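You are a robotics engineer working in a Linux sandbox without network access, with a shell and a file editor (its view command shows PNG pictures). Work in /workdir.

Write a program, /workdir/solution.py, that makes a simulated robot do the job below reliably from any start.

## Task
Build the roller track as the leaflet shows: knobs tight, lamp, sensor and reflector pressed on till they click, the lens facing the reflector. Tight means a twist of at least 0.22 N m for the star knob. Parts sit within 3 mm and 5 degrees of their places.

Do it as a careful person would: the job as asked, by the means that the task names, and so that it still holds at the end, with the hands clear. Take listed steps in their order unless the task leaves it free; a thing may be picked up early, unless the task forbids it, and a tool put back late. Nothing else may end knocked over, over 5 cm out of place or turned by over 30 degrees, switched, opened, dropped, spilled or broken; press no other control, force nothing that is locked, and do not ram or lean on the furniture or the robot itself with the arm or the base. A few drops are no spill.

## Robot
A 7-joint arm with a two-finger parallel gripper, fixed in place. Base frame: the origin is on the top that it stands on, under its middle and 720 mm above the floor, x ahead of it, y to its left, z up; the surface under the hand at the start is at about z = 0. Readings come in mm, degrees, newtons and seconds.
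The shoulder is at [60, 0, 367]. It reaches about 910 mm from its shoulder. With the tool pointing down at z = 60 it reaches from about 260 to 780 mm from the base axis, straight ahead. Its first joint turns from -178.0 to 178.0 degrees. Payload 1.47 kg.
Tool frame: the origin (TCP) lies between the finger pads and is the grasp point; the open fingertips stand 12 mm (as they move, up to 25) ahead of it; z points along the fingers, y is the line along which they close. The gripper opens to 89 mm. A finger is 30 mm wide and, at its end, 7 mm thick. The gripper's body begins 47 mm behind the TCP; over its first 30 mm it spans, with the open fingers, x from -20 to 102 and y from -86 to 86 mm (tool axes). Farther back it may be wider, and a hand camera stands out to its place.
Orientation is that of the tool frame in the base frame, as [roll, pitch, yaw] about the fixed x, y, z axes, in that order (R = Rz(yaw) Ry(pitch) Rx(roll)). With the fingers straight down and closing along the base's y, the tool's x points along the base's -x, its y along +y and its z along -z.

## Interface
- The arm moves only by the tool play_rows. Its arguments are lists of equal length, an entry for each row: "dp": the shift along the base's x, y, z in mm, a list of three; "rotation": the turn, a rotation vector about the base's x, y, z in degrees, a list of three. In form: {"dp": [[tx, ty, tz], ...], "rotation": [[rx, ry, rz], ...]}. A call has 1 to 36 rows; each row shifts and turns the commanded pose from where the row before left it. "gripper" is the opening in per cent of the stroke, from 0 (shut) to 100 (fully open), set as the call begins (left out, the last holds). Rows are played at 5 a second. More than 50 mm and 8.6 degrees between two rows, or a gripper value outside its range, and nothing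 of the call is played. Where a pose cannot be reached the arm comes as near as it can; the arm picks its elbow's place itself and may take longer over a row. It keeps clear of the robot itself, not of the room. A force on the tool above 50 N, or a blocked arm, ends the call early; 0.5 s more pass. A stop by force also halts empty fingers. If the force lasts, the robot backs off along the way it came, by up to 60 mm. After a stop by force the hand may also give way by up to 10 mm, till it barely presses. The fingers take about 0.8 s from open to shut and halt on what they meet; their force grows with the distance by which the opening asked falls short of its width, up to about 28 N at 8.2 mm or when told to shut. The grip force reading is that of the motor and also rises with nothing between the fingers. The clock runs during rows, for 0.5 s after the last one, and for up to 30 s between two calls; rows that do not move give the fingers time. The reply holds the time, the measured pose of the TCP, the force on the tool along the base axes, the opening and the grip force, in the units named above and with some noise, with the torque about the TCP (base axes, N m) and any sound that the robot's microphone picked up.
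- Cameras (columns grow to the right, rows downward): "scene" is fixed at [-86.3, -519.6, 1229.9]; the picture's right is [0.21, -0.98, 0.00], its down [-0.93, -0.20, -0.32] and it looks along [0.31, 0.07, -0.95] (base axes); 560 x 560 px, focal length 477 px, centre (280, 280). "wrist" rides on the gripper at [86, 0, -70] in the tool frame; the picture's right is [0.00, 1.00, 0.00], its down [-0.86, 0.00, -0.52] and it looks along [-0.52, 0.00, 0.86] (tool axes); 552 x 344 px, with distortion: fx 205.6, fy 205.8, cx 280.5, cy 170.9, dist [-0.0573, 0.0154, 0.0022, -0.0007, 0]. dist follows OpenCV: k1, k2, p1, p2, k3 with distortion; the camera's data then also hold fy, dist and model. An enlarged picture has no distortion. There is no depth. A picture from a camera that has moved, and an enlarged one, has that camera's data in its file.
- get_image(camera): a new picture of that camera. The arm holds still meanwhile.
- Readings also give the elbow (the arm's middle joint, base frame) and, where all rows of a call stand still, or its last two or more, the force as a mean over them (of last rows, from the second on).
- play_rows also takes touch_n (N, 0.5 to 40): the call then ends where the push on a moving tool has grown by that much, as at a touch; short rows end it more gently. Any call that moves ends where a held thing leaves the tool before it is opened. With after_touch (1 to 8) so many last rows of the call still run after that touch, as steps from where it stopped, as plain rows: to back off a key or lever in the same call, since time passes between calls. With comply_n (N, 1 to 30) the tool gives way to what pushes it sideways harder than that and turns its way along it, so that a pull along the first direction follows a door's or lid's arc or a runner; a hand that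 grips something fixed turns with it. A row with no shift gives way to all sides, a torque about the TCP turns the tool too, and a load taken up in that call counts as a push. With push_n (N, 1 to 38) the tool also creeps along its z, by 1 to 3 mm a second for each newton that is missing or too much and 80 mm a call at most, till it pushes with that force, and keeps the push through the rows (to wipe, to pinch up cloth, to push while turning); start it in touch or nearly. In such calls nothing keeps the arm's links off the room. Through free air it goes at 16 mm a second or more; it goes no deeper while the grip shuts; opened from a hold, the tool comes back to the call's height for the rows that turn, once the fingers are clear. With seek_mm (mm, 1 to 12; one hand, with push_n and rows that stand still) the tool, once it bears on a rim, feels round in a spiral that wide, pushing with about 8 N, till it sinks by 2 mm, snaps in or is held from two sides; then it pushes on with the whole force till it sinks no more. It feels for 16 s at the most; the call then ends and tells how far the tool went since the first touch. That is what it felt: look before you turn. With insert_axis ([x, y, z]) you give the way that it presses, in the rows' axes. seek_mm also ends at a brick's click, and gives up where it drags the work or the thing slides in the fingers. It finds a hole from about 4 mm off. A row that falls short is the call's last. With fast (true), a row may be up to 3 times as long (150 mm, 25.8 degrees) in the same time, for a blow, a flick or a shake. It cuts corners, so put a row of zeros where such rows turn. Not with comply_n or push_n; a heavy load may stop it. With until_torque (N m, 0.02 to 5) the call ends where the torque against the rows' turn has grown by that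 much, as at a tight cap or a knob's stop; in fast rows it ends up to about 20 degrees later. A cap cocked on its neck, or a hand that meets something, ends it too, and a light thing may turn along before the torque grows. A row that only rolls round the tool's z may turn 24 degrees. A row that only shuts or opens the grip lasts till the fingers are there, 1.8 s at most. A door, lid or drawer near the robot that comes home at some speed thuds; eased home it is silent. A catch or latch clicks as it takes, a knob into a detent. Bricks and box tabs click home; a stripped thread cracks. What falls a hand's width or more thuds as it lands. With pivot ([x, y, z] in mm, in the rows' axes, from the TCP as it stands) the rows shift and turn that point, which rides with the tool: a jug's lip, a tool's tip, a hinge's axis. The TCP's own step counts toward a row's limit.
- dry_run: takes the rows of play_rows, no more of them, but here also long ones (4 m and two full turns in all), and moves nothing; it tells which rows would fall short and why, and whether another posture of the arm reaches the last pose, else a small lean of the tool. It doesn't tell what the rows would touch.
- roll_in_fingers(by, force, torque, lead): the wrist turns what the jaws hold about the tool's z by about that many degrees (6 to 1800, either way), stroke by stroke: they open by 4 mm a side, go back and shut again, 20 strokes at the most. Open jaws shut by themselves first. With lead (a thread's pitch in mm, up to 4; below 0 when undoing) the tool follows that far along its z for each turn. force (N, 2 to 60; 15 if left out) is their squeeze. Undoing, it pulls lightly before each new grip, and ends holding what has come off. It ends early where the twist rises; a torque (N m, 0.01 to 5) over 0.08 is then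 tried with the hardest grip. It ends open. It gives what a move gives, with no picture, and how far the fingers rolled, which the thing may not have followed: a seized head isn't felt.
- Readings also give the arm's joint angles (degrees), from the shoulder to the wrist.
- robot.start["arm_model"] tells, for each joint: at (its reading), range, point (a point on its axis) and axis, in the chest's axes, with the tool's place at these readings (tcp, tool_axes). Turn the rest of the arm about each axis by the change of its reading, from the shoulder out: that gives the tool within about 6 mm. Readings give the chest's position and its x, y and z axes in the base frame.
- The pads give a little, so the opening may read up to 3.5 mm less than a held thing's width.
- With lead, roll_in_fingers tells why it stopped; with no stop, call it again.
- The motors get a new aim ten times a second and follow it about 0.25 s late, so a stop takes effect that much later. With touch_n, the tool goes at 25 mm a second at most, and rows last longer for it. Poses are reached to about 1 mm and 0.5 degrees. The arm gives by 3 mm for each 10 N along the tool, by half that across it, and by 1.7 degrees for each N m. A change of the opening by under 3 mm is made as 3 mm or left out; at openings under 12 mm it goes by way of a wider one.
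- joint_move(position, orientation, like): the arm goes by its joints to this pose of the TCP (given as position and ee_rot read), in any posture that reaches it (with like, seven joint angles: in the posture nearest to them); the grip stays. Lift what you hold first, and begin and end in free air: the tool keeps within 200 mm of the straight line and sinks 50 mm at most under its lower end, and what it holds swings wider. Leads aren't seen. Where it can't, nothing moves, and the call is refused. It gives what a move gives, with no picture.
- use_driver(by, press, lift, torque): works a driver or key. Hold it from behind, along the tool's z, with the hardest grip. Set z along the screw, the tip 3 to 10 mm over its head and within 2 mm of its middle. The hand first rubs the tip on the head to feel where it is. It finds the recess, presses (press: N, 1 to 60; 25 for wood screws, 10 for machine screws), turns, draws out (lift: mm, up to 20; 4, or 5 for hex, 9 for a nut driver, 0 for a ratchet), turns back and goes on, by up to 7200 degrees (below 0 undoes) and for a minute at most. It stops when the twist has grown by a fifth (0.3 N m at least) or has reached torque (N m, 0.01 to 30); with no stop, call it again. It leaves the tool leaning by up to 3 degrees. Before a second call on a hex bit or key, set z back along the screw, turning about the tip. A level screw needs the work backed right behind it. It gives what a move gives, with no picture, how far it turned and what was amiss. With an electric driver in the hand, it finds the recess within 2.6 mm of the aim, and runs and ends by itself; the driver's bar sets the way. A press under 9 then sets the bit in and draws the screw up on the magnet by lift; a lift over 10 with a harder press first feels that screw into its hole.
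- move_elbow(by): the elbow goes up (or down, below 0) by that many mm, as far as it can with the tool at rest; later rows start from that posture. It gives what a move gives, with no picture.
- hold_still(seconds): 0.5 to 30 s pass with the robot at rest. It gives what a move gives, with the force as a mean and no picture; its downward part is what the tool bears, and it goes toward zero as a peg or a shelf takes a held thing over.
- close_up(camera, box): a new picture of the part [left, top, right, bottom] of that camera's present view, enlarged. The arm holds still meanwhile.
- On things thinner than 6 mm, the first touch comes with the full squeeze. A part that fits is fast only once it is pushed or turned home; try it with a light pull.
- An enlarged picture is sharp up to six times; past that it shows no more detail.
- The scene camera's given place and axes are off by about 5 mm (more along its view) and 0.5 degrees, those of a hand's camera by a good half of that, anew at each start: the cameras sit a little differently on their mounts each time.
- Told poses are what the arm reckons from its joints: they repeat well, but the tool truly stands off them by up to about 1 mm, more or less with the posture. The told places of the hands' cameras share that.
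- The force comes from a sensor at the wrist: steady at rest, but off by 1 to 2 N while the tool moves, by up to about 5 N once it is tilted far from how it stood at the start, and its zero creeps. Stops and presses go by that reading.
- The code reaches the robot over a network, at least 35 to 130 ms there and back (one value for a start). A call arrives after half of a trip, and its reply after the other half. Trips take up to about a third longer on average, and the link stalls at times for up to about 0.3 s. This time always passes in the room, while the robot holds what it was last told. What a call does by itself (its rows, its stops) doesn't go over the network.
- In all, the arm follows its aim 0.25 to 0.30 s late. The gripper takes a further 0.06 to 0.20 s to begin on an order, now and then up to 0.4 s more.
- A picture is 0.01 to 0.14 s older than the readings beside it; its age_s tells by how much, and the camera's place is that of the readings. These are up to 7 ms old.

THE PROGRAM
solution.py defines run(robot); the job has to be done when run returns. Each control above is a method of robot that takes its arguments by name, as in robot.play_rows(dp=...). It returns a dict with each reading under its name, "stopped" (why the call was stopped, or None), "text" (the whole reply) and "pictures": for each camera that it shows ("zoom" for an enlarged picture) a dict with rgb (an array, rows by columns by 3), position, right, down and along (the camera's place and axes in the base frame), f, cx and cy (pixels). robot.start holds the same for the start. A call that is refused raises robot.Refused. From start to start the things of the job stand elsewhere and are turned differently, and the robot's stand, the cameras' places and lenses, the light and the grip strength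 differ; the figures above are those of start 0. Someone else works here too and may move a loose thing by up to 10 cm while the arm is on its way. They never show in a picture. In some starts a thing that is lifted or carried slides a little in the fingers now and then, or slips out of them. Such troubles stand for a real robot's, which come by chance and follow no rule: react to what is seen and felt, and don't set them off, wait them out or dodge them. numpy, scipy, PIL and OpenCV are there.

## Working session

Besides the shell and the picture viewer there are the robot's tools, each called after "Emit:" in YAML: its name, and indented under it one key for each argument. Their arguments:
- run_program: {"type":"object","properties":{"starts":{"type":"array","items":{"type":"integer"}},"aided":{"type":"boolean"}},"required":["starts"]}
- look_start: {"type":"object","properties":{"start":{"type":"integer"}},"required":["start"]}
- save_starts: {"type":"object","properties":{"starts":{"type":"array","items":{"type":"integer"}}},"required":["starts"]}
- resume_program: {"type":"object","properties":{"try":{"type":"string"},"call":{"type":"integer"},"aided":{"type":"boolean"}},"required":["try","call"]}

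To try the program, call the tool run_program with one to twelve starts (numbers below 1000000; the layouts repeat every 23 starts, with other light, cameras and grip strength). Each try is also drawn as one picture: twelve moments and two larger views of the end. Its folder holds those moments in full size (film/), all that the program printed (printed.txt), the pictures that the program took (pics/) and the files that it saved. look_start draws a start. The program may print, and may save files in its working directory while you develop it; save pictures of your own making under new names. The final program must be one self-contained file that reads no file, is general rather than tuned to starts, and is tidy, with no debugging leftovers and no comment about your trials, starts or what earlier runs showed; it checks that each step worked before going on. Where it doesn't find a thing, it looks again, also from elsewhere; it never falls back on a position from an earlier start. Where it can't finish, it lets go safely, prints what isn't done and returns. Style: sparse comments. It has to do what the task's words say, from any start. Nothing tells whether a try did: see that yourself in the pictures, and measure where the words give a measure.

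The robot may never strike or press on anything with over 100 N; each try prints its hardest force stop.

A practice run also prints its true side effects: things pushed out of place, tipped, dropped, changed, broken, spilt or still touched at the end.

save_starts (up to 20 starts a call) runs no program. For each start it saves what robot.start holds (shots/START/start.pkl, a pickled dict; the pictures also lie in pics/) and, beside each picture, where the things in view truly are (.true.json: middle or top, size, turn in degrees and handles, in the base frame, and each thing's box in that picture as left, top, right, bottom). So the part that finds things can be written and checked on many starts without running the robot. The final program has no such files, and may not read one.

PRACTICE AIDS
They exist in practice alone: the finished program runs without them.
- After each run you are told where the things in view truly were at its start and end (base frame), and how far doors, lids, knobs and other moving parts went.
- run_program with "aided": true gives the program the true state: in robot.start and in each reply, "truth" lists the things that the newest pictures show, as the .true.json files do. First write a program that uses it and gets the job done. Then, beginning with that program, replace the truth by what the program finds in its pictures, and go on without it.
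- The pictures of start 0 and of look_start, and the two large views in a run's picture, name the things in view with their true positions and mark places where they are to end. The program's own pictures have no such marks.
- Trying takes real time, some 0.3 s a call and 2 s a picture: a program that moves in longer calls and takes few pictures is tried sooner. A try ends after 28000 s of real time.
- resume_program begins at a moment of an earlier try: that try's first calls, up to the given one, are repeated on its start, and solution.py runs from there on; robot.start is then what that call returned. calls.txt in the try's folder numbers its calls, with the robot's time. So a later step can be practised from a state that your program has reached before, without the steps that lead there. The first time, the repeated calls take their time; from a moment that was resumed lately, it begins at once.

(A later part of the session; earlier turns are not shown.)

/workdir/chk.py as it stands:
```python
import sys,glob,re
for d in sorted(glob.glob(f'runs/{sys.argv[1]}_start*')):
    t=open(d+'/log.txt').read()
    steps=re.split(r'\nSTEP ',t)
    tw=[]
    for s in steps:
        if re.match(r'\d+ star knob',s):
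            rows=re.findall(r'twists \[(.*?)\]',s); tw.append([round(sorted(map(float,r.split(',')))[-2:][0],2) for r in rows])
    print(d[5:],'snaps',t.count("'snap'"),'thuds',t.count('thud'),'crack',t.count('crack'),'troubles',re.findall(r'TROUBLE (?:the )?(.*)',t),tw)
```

Emit:
run_program:
  starts: [50,51,52,53,54,55,56,57,59,63]

```text
start 50: the program ran to its end; ended at 2329 s after 1001 calls; force stops 0; side effects: none; picture: runs/029_start50/film.png
truly, at the start (base frame, mm): steel roller middle [245.0, 95.0, 21.0], turned -90.0 degrees; steel roller middle [58.0, -196.0, 15.0], turned -55.0 degrees; steel roller middle [324.0, -83.0, 15.0], turned 90.0 degrees; steel roller middle [420.0, 142.0, 20.0], turned 4.0 degrees; steel roller middle [401.0, 33.0, 21.0], turned -90.0 degrees; brake roller middle [287.0, -222.0, 15.0], turned -25.0 degrees; guide rail middle [428.0, -272.0, 11.0], turned -96.0 degrees; guide rail middle [431.0, -637.0, 11.0], turned -169.0 degrees; end stop middle [86.0, -664.0, 23.0], turned 82.0 degrees; star knob middle [106.0, -332.0, 18.0], turned 27.0 degrees; star knob middle [93.0, -475.0, 18.0], turned 107.0 degrees; star knob middle [312.0, -453.0, 18.0], turned -113.0 degrees; star knob middle [314.0, -354.0, 18.0], turned -129.0 degrees; light sensor middle [231.0, -725.0, 25.0], turned -108.0 degrees; reflector middle [232.0, -588.0, 27.0], turned -170.0 degrees; signal lamp middle [360.0, -766.0, 26.0], turned 22.0 degrees
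truly, at the end (base frame, mm): steel roller middle [284.0, -315.0, 44.0], turned -90.0 degrees; steel roller middle [284.0, -213.0, 44.0], turned -90.0 degrees; steel roller middle [284.0, -368.0, 44.0], turned 90.0 degrees; steel roller middle [284.0, -159.0, 44.0], turned -90.0 degrees; steel roller middle [284.0, -265.0, 44.0], turned -90.0 degrees; brake roller middle [283.0, -420.0, 44.0], turned 90.0 degrees; guide rail middle [204.0, -291.0, 63.0], turned 90.0 degrees; guide rail middle [363.0, -291.0, 63.0], turned -90.0 degrees; end stop middle [284.0, -491.0, 75.0], turned 90.0 degrees; star knob middle [369.0, -200.0, 73.0], turned 162.0 degrees; star knob middle [197.0, -200.0, 73.0], turned 100.0 degrees; star knob middle [369.0, -380.0, 73.0], turned 103.0 degrees; star knob middle [197.0, -380.0, 73.0], turned -152.0 degrees; light sensor middle [198.0, -458.0, 77.0], turned -90.0 degrees; reflector middle [369.0, -458.0, 79.0], turned -90.0 degrees; signal lamp middle [369.0, -120.0, 78.0], turned 88.0 degrees

start 51: the program ran to its end; ended at 1360 s after 639 calls; force stops 0; side effects: none; picture: runs/029_start51/film.png
truly, at the start (base frame, mm): steel roller middle [245.0, 95.0, 21.0], turned -90.0 degrees; steel roller middle [245.0, 33.0, 21.0], turned -90.0 degrees; steel roller middle [89.0, -263.0, 15.0], turned 131.0 degrees; steel roller middle [401.0, 95.0, 21.0], turned -90.0 degrees; steel roller middle [401.0, 33.0, 21.0], turned -90.0 degrees; brake roller middle [401.0, -29.0, 21.0], turned -90.0 degrees; guide rail middle [420.0, -223.0, 11.0], turned -84.0 degrees; guide rail middle [500.0, -607.0, 11.0], turned -97.0 degrees; end stop middle [68.0, -621.0, 23.0], turned -170.0 degrees; star knob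 middle [424.0, -479.0, 18.0], turned -6.0 degrees; star knob middle [240.0, -549.0, 18.0], turned -53.0 degrees; star knob middle [134.0, -541.0, 18.0], turned 170.0 degrees; star knob middle [355.0, -726.0, 18.0], turned 155.0 degrees; light sensor middle [63.0, -358.0, 25.0], turned 84.0 degrees; reflector middle [127.0, -597.0, 27.0], turned -47.0 degrees; signal lamp middle [152.0, -482.0, 26.0], turned -64.0 degrees
truly, at the end (base frame, mm): steel roller middle [283.0, -368.0, 44.0], turned -90.0 degrees; steel roller middle [284.0, -265.0, 44.0], turned -90.0 degrees; steel roller middle [283.0, -161.0, 44.0], turned 90.0 degrees; steel roller middle [284.0, -211.0, 44.0], turned -90.0 degrees; steel roller middle [284.0, -315.0, 44.0], turned -90.0 degrees; brake roller middle [283.0, -421.0, 44.0], turned -90.0 degrees; guide rail middle [204.0, -290.0, 63.0], turned 90.0 degrees; guide rail middle [364.0, -291.0, 63.0], turned -90.0 degrees; end stop middle [284.0, -491.0, 75.0], turned -90.0 degrees; star knob middle [369.0, -380.0, 73.0], turned -22.0 degrees; star knob middle [369.0, -200.0, 73.0], turned 121.0 degrees; star knob middle [197.0, -200.0, 73.0], turned 160.0 degrees; star knob middle [197.0, -380.0, 73.0], turned -98.0 degrees; light sensor middle [198.0, -458.0, 77.0], turned -90.0 degrees; reflector middle [369.0, -458.0, 79.0], turned -90.0 degrees; signal lamp middle [369.0, -120.0, 78.0], turned -4.0 degrees

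start 52: the program ran to its end; ended at 2251 s after 983 calls; force stops 0; side effects: none; picture: runs/029_start52/film.png
truly, at the start (base frame, mm): steel roller middle [177.0, 170.0, 21.0], turned -45.0 degrees; steel roller middle [221.0, 126.0, 21.0], turned -45.0 degrees; steel roller middle [414.0, -28.0, 15.0], turned 10.0 degrees; steel roller middle [365.0, 412.0, 15.0], turned -79.0 degrees; steel roller middle [331.0, 236.0, 21.0], turned -45.0 degrees; brake roller middle [375.0, 192.0, 21.0], turned -45.0 degrees; guide rail middle [550.0, 75.0, 11.0], turned -42.0 degrees; guide rail middle [863.0, -80.0, 11.0], turned 116.0 degrees; end stop middle [381.0, -305.0, 23.0], turned 92.0 degrees; star knob middle [358.0, -172.0, 18.0], turned -160.0 degrees; star knob middle [514.0, -387.0, 18.0], turned 129.0 degrees; star knob middle [623.0, -448.0, 18.0], turned -120.0 degrees; star knob middle [658.0, -340.0, 18.0], turned -38.0 degrees; light sensor middle [734.0, -149.0, 25.0], turned -149.0 degrees; reflector middle [567.0, -158.0, 27.0], turned 53.0 degrees; signal lamp middle [736.0, -384.0, 26.0], turned -143.0 degrees
truly, at the end (base frame, mm): steel roller middle [532.0, -131.0, 44.0], turned -45.0 degrees; steel roller middle [495.0, -92.0, 44.0], turned -45.0 degrees; steel roller middle [385.0, 16.0, 44.0], turned 135.0 degrees; steel roller middle [422.0, -20.0, 44.0], turned -45.0 degrees; steel roller middle [458.0, -56.0, 44.0], turned -45.0 degrees; brake roller middle [568.0, -167.0, 44.0], turned -45.0 degrees; guide rail middle [534.0, -20.0, 63.0], turned -45.0 degrees; guide rail middle [420.0, -132.0, 63.0], turned 135.0 degrees; end stop middle [619.0, -217.0, 75.0], turned 135.0 degrees; star knob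 middle [473.0, 49.0, 73.0], turned -130.0 degrees; star knob middle [351.0, -73.0, 73.0], turned 137.0 degrees; star knob middle [479.0, -200.0, 73.0], turned 10.0 degrees; star knob middle [600.0, -78.0, 73.0], turned -30.0 degrees; light sensor middle [535.0, -254.0, 77.0], turned -45.0 degrees; reflector middle [656.0, -133.0, 79.0], turned -45.0 degrees; signal lamp middle [416.0, 106.0, 78.0], turned -79.0 degrees

start 53: the program ran to its end; ended at 1476 s after 685 calls; force stops 0; side effects: none; picture: runs/029_start53/film.png
truly, at the start (base frame, mm): steel roller middle [245.0, 95.0, 21.0], turned -90.0 degrees; steel roller middle [245.0, 33.0, 21.0], turned -90.0 degrees; steel roller middle [245.0, -29.0, 21.0], turned -90.0 degrees; steel roller middle [401.0, 95.0, 21.0], turned -90.0 degrees; steel roller middle [401.0, 33.0, 21.0], turned -90.0 degrees; brake roller middle [401.0, -29.0, 21.0], turned -90.0 degrees; guide rail middle [440.0, -229.0, 11.0], turned -84.0 degrees; guide rail middle [449.0, -622.0, 11.0], turned -88.0 degrees; end stop middle [283.0, -388.0, 23.0], turned 52.0 degrees; star knob middle [90.0, -289.0, 18.0], turned 7.0 degrees; star knob middle [139.0, -720.0, 18.0], turned 147.0 degrees; star knob middle [215.0, -607.0, 18.0], turned 34.0 degrees; star knob middle [130.0, -445.0, 18.0], turned 37.0 degrees; light sensor middle [121.0, -774.0, 25.0], turned 66.0 degrees; reflector middle [135.0, -579.0, 27.0], turned -62.0 degrees; signal lamp middle [594.0, -513.0, 26.0], turned 135.0 degrees
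truly, at the end (base frame, mm): steel roller middle [283.0, -367.0, 44.0], turned -90.0 degrees; steel roller middle [283.0, -316.0, 44.0], turned -90.0 degrees; steel roller middle [284.0, -265.0, 44.0], turned -90.0 degrees; steel roller middle [283.0, -213.0, 44.0], turned -90.0 degrees; steel roller middle [283.0, -159.0, 44.0], turned -90.0 degrees; brake roller middle [284.0, -421.0, 44.0], turned -90.0 degrees; guide rail middle [362.0, -289.0, 63.0], turned -90.0 degrees; guide rail middle [203.0, -291.0, 63.0], turned 90.0 degrees; end stop middle [284.0, -490.0, 75.0], turned 90.0 degrees; star knob middle [369.0, -200.0, 73.0], turned 177.0 degrees; star knob middle [197.0, -380.0, 73.0], turned -168.0 degrees; star knob middle [197.0, -200.0, 73.0], turned 38.0 degrees; star knob middle [369.0, -380.0, 73.0], turned 35.0 degrees; light sensor middle [198.0, -458.0, 77.0], turned -90.0 degrees; reflector middle [369.0, -458.0, 79.0], turned -90.0 degrees; signal lamp middle [369.0, -120.0, 78.0], turned -135.0 degrees

start 54: the program ran to its end; ended at 1745 s after 783 calls; force stops 0; side effects: none; picture: runs/029_start54/film.png
truly, at the start (base frame, mm): steel roller middle [245.0, 95.0, 21.0], turned -90.0 degrees; steel roller middle [570.0, 133.0, 15.0], turned -42.0 degrees; steel roller middle [245.0, -29.0, 21.0], turned -90.0 degrees; steel roller middle [401.0, 95.0, 21.0], turned -90.0 degrees; steel roller middle [401.0, 33.0, 21.0], turned -90.0 degrees; brake roller middle [401.0, -29.0, 21.0], turned -90.0 degrees; guide rail middle [439.0, -311.0, 11.0], turned 86.0 degrees; guide rail middle [507.0, -633.0, 11.0], turned -114.0 degrees; end stop middle [283.0, -637.0, 23.0], turned 29.0 degrees; star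 knob middle [190.0, -773.0, 18.0], turned 175.0 degrees; star knob middle [116.0, -472.0, 18.0], turned -134.0 degrees; star knob middle [109.0, -573.0, 18.0], turned 106.0 degrees; star knob middle [265.0, -356.0, 18.0], turned -5.0 degrees; light sensor middle [196.0, -603.0, 25.0], turned 168.0 degrees; reflector middle [324.0, -421.0, 27.0], turned -7.0 degrees; signal lamp middle [356.0, -562.0, 26.0], turned 12.0 degrees
truly, at the end (base frame, mm): steel roller middle [285.0, -368.0, 44.0], turned -90.0 degrees; steel roller middle [284.0, -159.0, 44.0], turned -90.0 degrees; steel roller middle [284.0, -316.0, 44.0], turned -90.0 degrees; steel roller middle [284.0, -264.0, 44.0], turned -90.0 degrees; steel roller middle [283.0, -212.0, 44.0], turned -90.0 degrees; brake roller middle [284.0, -421.0, 44.0], turned -90.0 degrees; guide rail middle [364.0, -290.0, 63.0], turned -90.0 degrees; guide rail middle [204.0, -290.0, 63.0], turned 90.0 degrees; end stop middle [284.0, -491.0, 75.0], turned 90.0 degrees; star knob middle [197.0, -200.0, 73.0], turned 63.0 degrees; star knob middle [369.0, -200.0, 73.0], turned -3.0 degrees; star knob middle [369.0, -380.0, 73.0], turned 101.0 degrees; star knob middle [197.0, -380.0, 73.0], turned -158.0 degrees; light sensor middle [198.0, -458.0, 77.0], turned -90.0 degrees; reflector middle [369.0, -458.0, 79.0], turned -90.0 degrees; signal lamp middle [369.0, -120.0, 78.0], turned 57.0 degrees

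start 55: the program ran to its end; ended at 1652 s after 801 calls; force stops 0; side effects: none; picture: runs/029_start55/film.png
truly, at the start (base frame, mm): steel roller middle [245.0, 95.0, 21.0], turned -90.0 degrees; steel roller middle [133.0, -216.0, 15.0], turned 20.0 degrees; steel roller middle [230.0, -63.0, 21.0], turned -50.0 degrees; steel roller middle [431.0, 171.0, 15.0], turned 72.0 degrees; steel roller middle [401.0, 33.0, 21.0], turned -90.0 degrees; brake roller middle [418.0, -76.0, 15.0], turned -90.0 degrees; guide rail middle [447.0, -271.0, 11.0], turned -94.0 degrees; guide rail middle [534.0, -645.0, 11.0], turned 139.0 degrees; end stop middle [271.0, -656.0, 23.0], turned -155.0 degrees; star knob middle [294.0, -760.0, 18.0], turned 113.0 degrees; star knob middle [105.0, -452.0, 18.0], turned 145.0 degrees; star knob middle [274.0, -414.0, 18.0], turned -32.0 degrees; star knob middle [63.0, -697.0, 18.0], turned 129.0 degrees; light sensor middle [177.0, -610.0, 25.0], turned -29.0 degrees; reflector middle [164.0, -560.0, 27.0], turned 173.0 degrees; signal lamp middle [359.0, -749.0, 26.0], turned 132.0 degrees
truly, at the end (base frame, mm): steel roller middle [283.0, -316.0, 44.0], turned -90.0 degrees; steel roller middle [282.0, -212.0, 44.0], turned 90.0 degrees; steel roller middle [284.0, -369.0, 44.0], turned -90.0 degrees; steel roller middle [283.0, -160.0, 44.0], turned -90.0 degrees; steel roller middle [282.0, -265.0, 44.0], turned -90.0 degrees; brake roller middle [283.0, -419.0, 44.0], turned -90.0 degrees; guide rail middle [363.0, -291.0, 63.0], turned -90.0 degrees; guide rail middle [203.0, -291.0, 63.0], turned 90.0 degrees; end stop middle [284.0, -490.0, 75.0], turned -90.0 degrees; star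 knob middle [197.0, -380.0, 73.0], turned -157.0 degrees; star knob middle [369.0, -200.0, 73.0], turned -61.0 degrees; star knob middle [369.0, -380.0, 73.0], turned 99.0 degrees; star knob middle [197.0, -200.0, 73.0], turned 167.0 degrees; light sensor middle [198.0, -458.0, 77.0], turned -90.0 degrees; reflector middle [369.0, -458.0, 79.0], turned -90.0 degrees; signal lamp middle [369.0, -120.0, 78.0], turned -122.0 degrees

start 56: the program ran to its end; ended at 1498 s after 704 calls; force stops 0; side effects: none; picture: runs/029_start56/film.png
truly, at the start (base frame, mm): steel roller middle [216.0, -188.0, 15.0], turned -147.0 degrees; steel roller middle [185.0, 91.0, 21.0], turned -45.0 degrees; steel roller middle [229.0, 47.0, 21.0], turned -45.0 degrees; steel roller middle [305.0, 358.0, 15.0], turned 72.0 degrees; steel roller middle [295.0, 201.0, 21.0], turned -45.0 degrees; brake roller middle [339.0, 157.0, 21.0], turned -45.0 degrees; guide rail middle [487.0, 49.0, 11.0], turned -51.0 degrees; guide rail middle [797.0, -197.0, 11.0], turned -40.0 degrees; end stop middle [552.0, -565.0, 23.0], turned 92.0 degrees; star knob middle [587.0, -489.0, 18.0], turned 146.0 degrees; star knob middle [336.0, -224.0, 18.0], turned -98.0 degrees; star knob middle [704.0, -497.0, 18.0], turned -113.0 degrees; star knob middle [707.0, -254.0, 18.0], turned 160.0 degrees; light sensor middle [707.0, -355.0, 25.0], turned 173.0 degrees; reflector middle [486.0, -356.0, 27.0], turned 178.0 degrees; signal lamp middle [449.0, -126.0, 26.0], turned 0.0 degrees
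truly, at the end (base frame, mm): steel roller middle [350.0, -19.0, 44.0], turned -45.0 degrees; steel roller middle [496.0, -166.0, 44.0], turned -45.0 degrees; steel roller middle [459.0, -129.0, 44.0], turned -45.0 degrees; steel roller middle [422.0, -91.0, 44.0], turned -45.0 degrees; steel roller middle [385.0, -55.0, 44.0], turned -45.0 degrees; brake roller middle [534.0, -203.0, 44.0], turned -45.0 degrees; guide rail middle [385.0, -167.0, 63.0], turned 135.0 degrees; guide rail middle [498.0, -55.0, 63.0], turned -45.0 degrees; end stop middle [582.0, -252.0, 75.0], turned 135.0 degrees; star knob middle [316.0, -108.0, 73.0], turned 134.0 degrees; star knob middle [438.0, 14.0, 73.0], turned 45.0 degrees; star knob middle [443.0, -235.0, 73.0], turned 9.0 degrees; star knob middle [565.0, -114.0, 73.0], turned 142.0 degrees; light sensor middle [500.0, -290.0, 77.0], turned -45.0 degrees; reflector middle [620.0, -169.0, 79.0], turned -45.0 degrees; signal lamp middle [381.0, 70.0, 78.0], turned 135.0 degrees

start 57: the program ran to its end; ended at 1586 s after 743 calls; force stops 0; side effects: none; picture: runs/029_start57/film.png
truly, at the start (base frame, mm): steel roller middle [245.0, 95.0, 21.0], turned -90.0 degrees; steel roller middle [245.0, 33.0, 21.0], turned -90.0 degrees; steel roller middle [278.0, -273.0, 15.0], turned -157.0 degrees; steel roller middle [401.0, 95.0, 21.0], turned -90.0 degrees; steel roller middle [401.0, 33.0, 21.0], turned -90.0 degrees; brake roller middle [343.0, -76.0, 18.0], turned 103.0 degrees; guide rail middle [427.0, -260.0, 11.0], turned -91.0 degrees; guide rail middle [451.0, -688.0, 11.0], turned 150.0 degrees; end stop middle [74.0, -348.0, 23.0], turned 165.0 degrees; star knob middle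 [151.0, -610.0, 18.0], turned 74.0 degrees; star knob middle [134.0, -520.0, 18.0], turned 164.0 degrees; star knob middle [268.0, -664.0, 18.0], turned -163.0 degrees; star knob middle [78.0, -474.0, 18.0], turned -179.0 degrees; light sensor middle [144.0, -357.0, 25.0], turned -179.0 degrees; reflector middle [97.0, -747.0, 27.0], turned -167.0 degrees; signal lamp middle [183.0, -721.0, 26.0], turned 125.0 degrees
truly, at the end (base frame, mm): steel roller middle [284.0, -368.0, 44.0], turned -90.0 degrees; steel roller middle [284.0, -315.0, 44.0], turned -90.0 degrees; steel roller middle [284.0, -160.0, 44.0], turned -90.0 degrees; steel roller middle [285.0, -263.0, 44.0], turned -90.0 degrees; steel roller middle [284.0, -213.0, 44.0], turned -90.0 degrees; brake roller middle [283.0, -419.0, 44.0], turned -90.0 degrees; guide rail middle [364.0, -291.0, 63.0], turned -90.0 degrees; guide rail middle [204.0, -291.0, 63.0], turned 90.0 degrees; end stop middle [284.0, -490.0, 75.0], turned -89.0 degrees; star knob middle [197.0, -380.0, 73.0], turned 85.0 degrees; star knob middle [369.0, -380.0, 73.0], turned 166.0 degrees; star knob middle [197.0, -200.0, 73.0], turned -134.0 degrees; star knob middle [369.0, -200.0, 73.0], turned -2.0 degrees; light sensor middle [198.0, -458.0, 77.0], turned -90.0 degrees; reflector middle [369.0, -458.0, 79.0], turned -90.0 degrees; signal lamp middle [369.0, -120.0, 78.0], turned -175.0 degrees

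start 59: the program ran to its end; ended at 1588 s after 756 calls; force stops 4, the hardest at 52 N; side effects: none; picture: runs/029_start59/film.png
truly, at the start (base frame, mm): steel roller middle [245.0, 195.0, 21.0], turned -90.0 degrees; steel roller middle [245.0, 133.0, 21.0], turned -90.0 degrees; steel roller middle [245.0, 71.0, 21.0], turned -90.0 degrees; steel roller middle [590.0, 246.0, 15.0], turned -5.0 degrees; steel roller middle [416.0, 247.0, 19.0], turned -164.0 degrees; brake roller middle [401.0, 71.0, 21.0], turned -90.0 degrees; guide rail middle [429.0, -140.0, 11.0], turned -83.0 degrees; guide rail middle [523.0, -412.0, 11.0], turned -5.0 degrees; end stop middle [121.0, -517.0, 23.0], turned -110.0 degrees; star knob middle [506.0, -535.0, 18.0], turned 65.0 degrees; star knob middle [399.0, -506.0, 18.0], turned 150.0 degrees; star knob middle [269.0, -192.0, 18.0], turned 7.0 degrees; star knob middle [291.0, -684.0, 18.0], turned -162.0 degrees; light sensor middle [278.0, -619.0, 25.0], turned 8.0 degrees; reflector middle [59.0, -190.0, 27.0], turned 44.0 degrees; signal lamp middle [471.0, -661.0, 26.0], turned -115.0 degrees
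truly, at the end (base frame, mm): steel roller middle [283.0, -267.0, 44.0], turned -90.0 degrees; steel roller middle [285.0, -217.0, 44.0], turned -90.0 degrees; steel roller middle [283.0, -163.0, 44.0], turned -90.0 degrees; steel roller middle [284.0, -112.0, 44.0], turned -90.0 degrees; steel roller middle [283.0, -61.0, 44.0], turned -90.0 degrees; brake roller middle [284.0, -321.0, 44.0], turned -90.0 degrees; guide rail middle [204.0, -191.0, 63.0], turned 90.0 degrees; guide rail middle [363.0, -191.0, 63.0], turned -90.0 degrees; end stop middle [284.0, -391.0, 75.0], turned -90.0 degrees; star knob middle [197.0, -100.0, 73.0], turned 0.0 degrees; star knob middle [369.0, -280.0, 73.0], turned 174.0 degrees; star knob middle [369.0, -100.0, 73.0], turned -112.0 degrees; star knob middle [197.0, -280.0, 73.0], turned -95.0 degrees; light sensor middle [198.0, -358.0, 77.0], turned -90.0 degrees; reflector middle [369.0, -358.0, 79.0], turned -90.0 degrees; signal lamp middle [369.0, -20.0, 78.0], turned 35.0 degrees

start 63: the program ran to its end; ended at 1514 s after 705 calls; force stops 0; side effects: none; picture: runs/029_start63/film.png
truly, at the start (base frame, mm): steel roller middle [245.0, 95.0, 21.0], turned -90.0 degrees; steel roller middle [245.0, 33.0, 21.0], turned -90.0 degrees; steel roller middle [245.0, -29.0, 21.0], turned -90.0 degrees; steel roller middle [497.0, 155.0, 15.0], turned -91.0 degrees; steel roller middle [401.0, 33.0, 21.0], turned -90.0 degrees; brake roller middle [401.0, -29.0, 21.0], turned -90.0 degrees; guide rail middle [422.0, -295.0, 11.0], turned -88.0 degrees; guide rail middle [536.0, -675.0, 11.0], turned -64.0 degrees; end stop middle [284.0, -281.0, 23.0], turned 87.0 degrees; star knob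 middle [225.0, -662.0, 18.0], turned -52.0 degrees; star knob middle [132.0, -380.0, 18.0], turned 77.0 degrees; star knob middle [329.0, -536.0, 18.0], turned 53.0 degrees; star knob middle [89.0, -482.0, 18.0], turned -172.0 degrees; light sensor middle [379.0, -674.0, 25.0], turned -37.0 degrees; reflector middle [167.0, -698.0, 27.0], turned -8.0 degrees; signal lamp middle [272.0, -796.0, 26.0], turned 49.0 degrees
truly, at the end (base frame, mm): steel roller middle [284.0, -367.0, 44.0], turned -90.0 degrees; steel roller middle [284.0, -315.0, 44.0], turned -90.0 degrees; steel roller middle [283.0, -263.0, 44.0], turned -90.0 degrees; steel roller middle [283.0, -213.0, 44.0], turned -90.0 degrees; steel roller middle [283.0, -159.0, 44.0], turned -90.0 degrees; brake roller middle [283.0, -421.0, 44.0], turned -90.0 degrees; guide rail middle [363.0, -290.0, 63.0], turned -90.0 degrees; guide rail middle [203.0, -290.0, 63.0], turned 90.0 degrees; end stop middle [283.0, -490.0, 75.0], turned -90.0 degrees; star knob middle [197.0, -380.0, 73.0], turned -31.0 degrees; star knob middle [369.0, -200.0, 73.0], turned -121.0 degrees; star knob middle [369.0, -380.0, 73.0], turned 160.0 degrees; star knob middle [197.0, -200.0, 73.0], turned -136.0 degrees; light sensor middle [198.0, -458.0, 77.0], turned -90.0 degrees; reflector middle [369.0, -458.0, 79.0], turned -90.0 degrees; signal lamp middle [369.0, -120.0, 78.0], turned -112.0 degrees
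```

```bash
cd /workdir; python3 chk.py 029; grep -n -B4 -A2 -E "force on the tool (rose|went|exceed|is|was|above)|above 50|too (high|much)|blocked" runs/029_start59/log.txt | cut -c1-260 | head -60; grep -h -o -E "stopped in row [0-9]+: .{0,50}" runs/029_start59/log.txt | sed -E 's/row [0-9]+//' | sort | uniq -c
```

```text
029_start50 snaps 3 thuds 0 crack 0 troubles ['fingers missed the star knob', 'fingers met something', "signal lamp won't go on", "signal lamp doesn't click on", "signal lamp doesn't click on"] [[0.42], [0.41], [0.42], [0.36]]
029_start51 snaps 3 thuds 0 crack 0 troubles [] [[0.37], [0.41], [0.39], [0.39]]
029_start52 snaps 3 thuds 0 crack 0 troubles ['a part is caught', 'a part is caught', 'a part is caught', 'a part is caught', 'arm finds no way', 'a part is caught', 'a part is caught', 'a part is caught', "signal lamp doesn't click on"] [[0.36], [0.4], [0.37], [0.4]]
029_start53 snaps 3 thuds 0 crack 0 troubles ["signal lamp doesn't click on"] [[0.4], [0.4], [0.48], [0.38]]
029_start54 snaps 3 thuds 0 crack 0 troubles ['fingers missed the star knob', 'fingers met something'] [[0.4], [0.42], [-0.02, -0.02, 0.44], [0.41]]
029_start55 snaps 3 thuds 0 crack 0 troubles ["signal lamp won't go on"] [[0.39], [0.39], [0.38], [0.01, 0.01, 0.03, 0.0, 0.39]]
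029_start56 snaps 3 thuds 0 crack 0 troubles ['a part is caught'] [[0.38], [0.39], [0.37], [0.38]]
029_start57 snaps 3 thuds 1 crack 0 troubles ['steel roller slipped out', 'reflector slipped out'] [[0.36], [0.37], [0.38], [0.45]]
029_start59 snaps 3 thuds 0 crack 0 troubles ["signal lamp doesn't click on"] [[0.45], [0.39], [0.12, -0.05, 0.4], [0.41]]
029_start63 snaps 3 thuds 0 crack 0 troubles ["signal lamp won't go on"] [[0.36], [0.4], [0.38], [0.39]]
     20 stopped in : the force on the tool changed by as much as was as
      3 stopped in : the force on the tool passed its limit at 50 N (th
      1 stopped in : the force on the tool passed its limit at 52 N (th
     10 stopped in : the torque grew by the amount asked; the commanded
```

```bash
cd /workdir; ls; wc -l src/*.py; python3 chk.py 029
```

```text
base.py
build.py
chk.py
dev.py
exp1.py
exp2.py
exp3.py
exp4.py
exp5.py
exp6.py
final.py
fs.py
k.py
lg.py
ls.py
m1.py
m2.py
m3.py
mont.py
pics
q.sh
runs
sh.py
shots
sim.py
solution.py
src
src_bak1
src_bak2
src_bak3
src_bak4
src_bak5
src_bak6
start0
sub.py
t1.py
t10.py
t11.py
t12.py
t13.py
t14.py
t15.py
t16.py
t17.py
t18.py
t19.py
t2.py
t20.py
t21.py
t22.py
t23.py
t24.py
t25.py
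t26.py
t27.py
t28.py
t29.py
t3.py
t30.py
t31.py
t32.py
t33.py
t34.py
t35.py
t36.py
t37.py
t38.py
t39.py
t4.py
t40.py
t41.py
t42.py
t43.py
t44.py
t45.py
t46.py
t47.py
t48.py
t5.py
t6.py
t7.py
t8.py
t9.py
tmp
top.py
tri.py
truth.py
   221 src/a_geo.py
   152 src/b_shapes.py
   254 src/c_view.py
   331 src/d_find.py
   192 src/e_arm.py
   434 src/f_plan.py
   619 src/g_job.py
    84 src/z_dbg.py
  2287 total
029_start50 snaps 3 thuds 0 crack 0 troubles ['fingers missed the star knob', 'fingers met something', "signal lamp won't go on", "signal lamp doesn't click on", "signal lamp doesn't click on"] [[0.42], [0.41], [0.42], [0.36]]
029_start51 snaps 3 thuds 0 crack 0 troubles [] [[0.37], [0.41], [0.39], [0.39]]
029_start52 snaps 3 thuds 0 crack 0 troubles ['a part is caught', 'a part is caught', 'a part is caught', 'a part is caught', 'arm finds no way', 'a part is caught', 'a part is caught', 'a part is caught', "signal lamp doesn't click on"] [[0.36], [0.4], [0.37], [0.4]]
029_start53 snaps 3 thuds 0 crack 0 troubles ["signal lamp doesn't click on"] [[0.4], [0.4], [0.48], [0.38]]
029_start54 snaps 3 thuds 0 crack 0 troubles ['fingers missed the star knob', 'fingers met something'] [[0.4], [0.42], [-0.02, -0.02, 0.44], [0.41]]
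029_start55 snaps 3 thuds 0 crack 0 troubles ["signal lamp won't go on"] [[0.39], [0.39], [0.38], [0.01, 0.01, 0.03, 0.0, 0.39]]
029_start56 snaps 3 thuds 0 crack 0 troubles ['a part is caught'] [[0.38], [0.39], [0.37], [0.38]]
029_start57 snaps 3 thuds 1 crack 0 troubles ['steel roller slipped out', 'reflector slipped out'] [[0.36], [0.37], [0.38], [0.45]]
029_start59 snaps 3 thuds 0 crack 0 troubles ["signal lamp doesn't click on"] [[0.45], [0.39], [0.12, -0.05, 0.4], [0.41]]
029_start63 snaps 3 thuds 0 crack 0 troubles ["signal lamp won't go on"] [[0.36], [0.4], [0.38], [0.39]]
```

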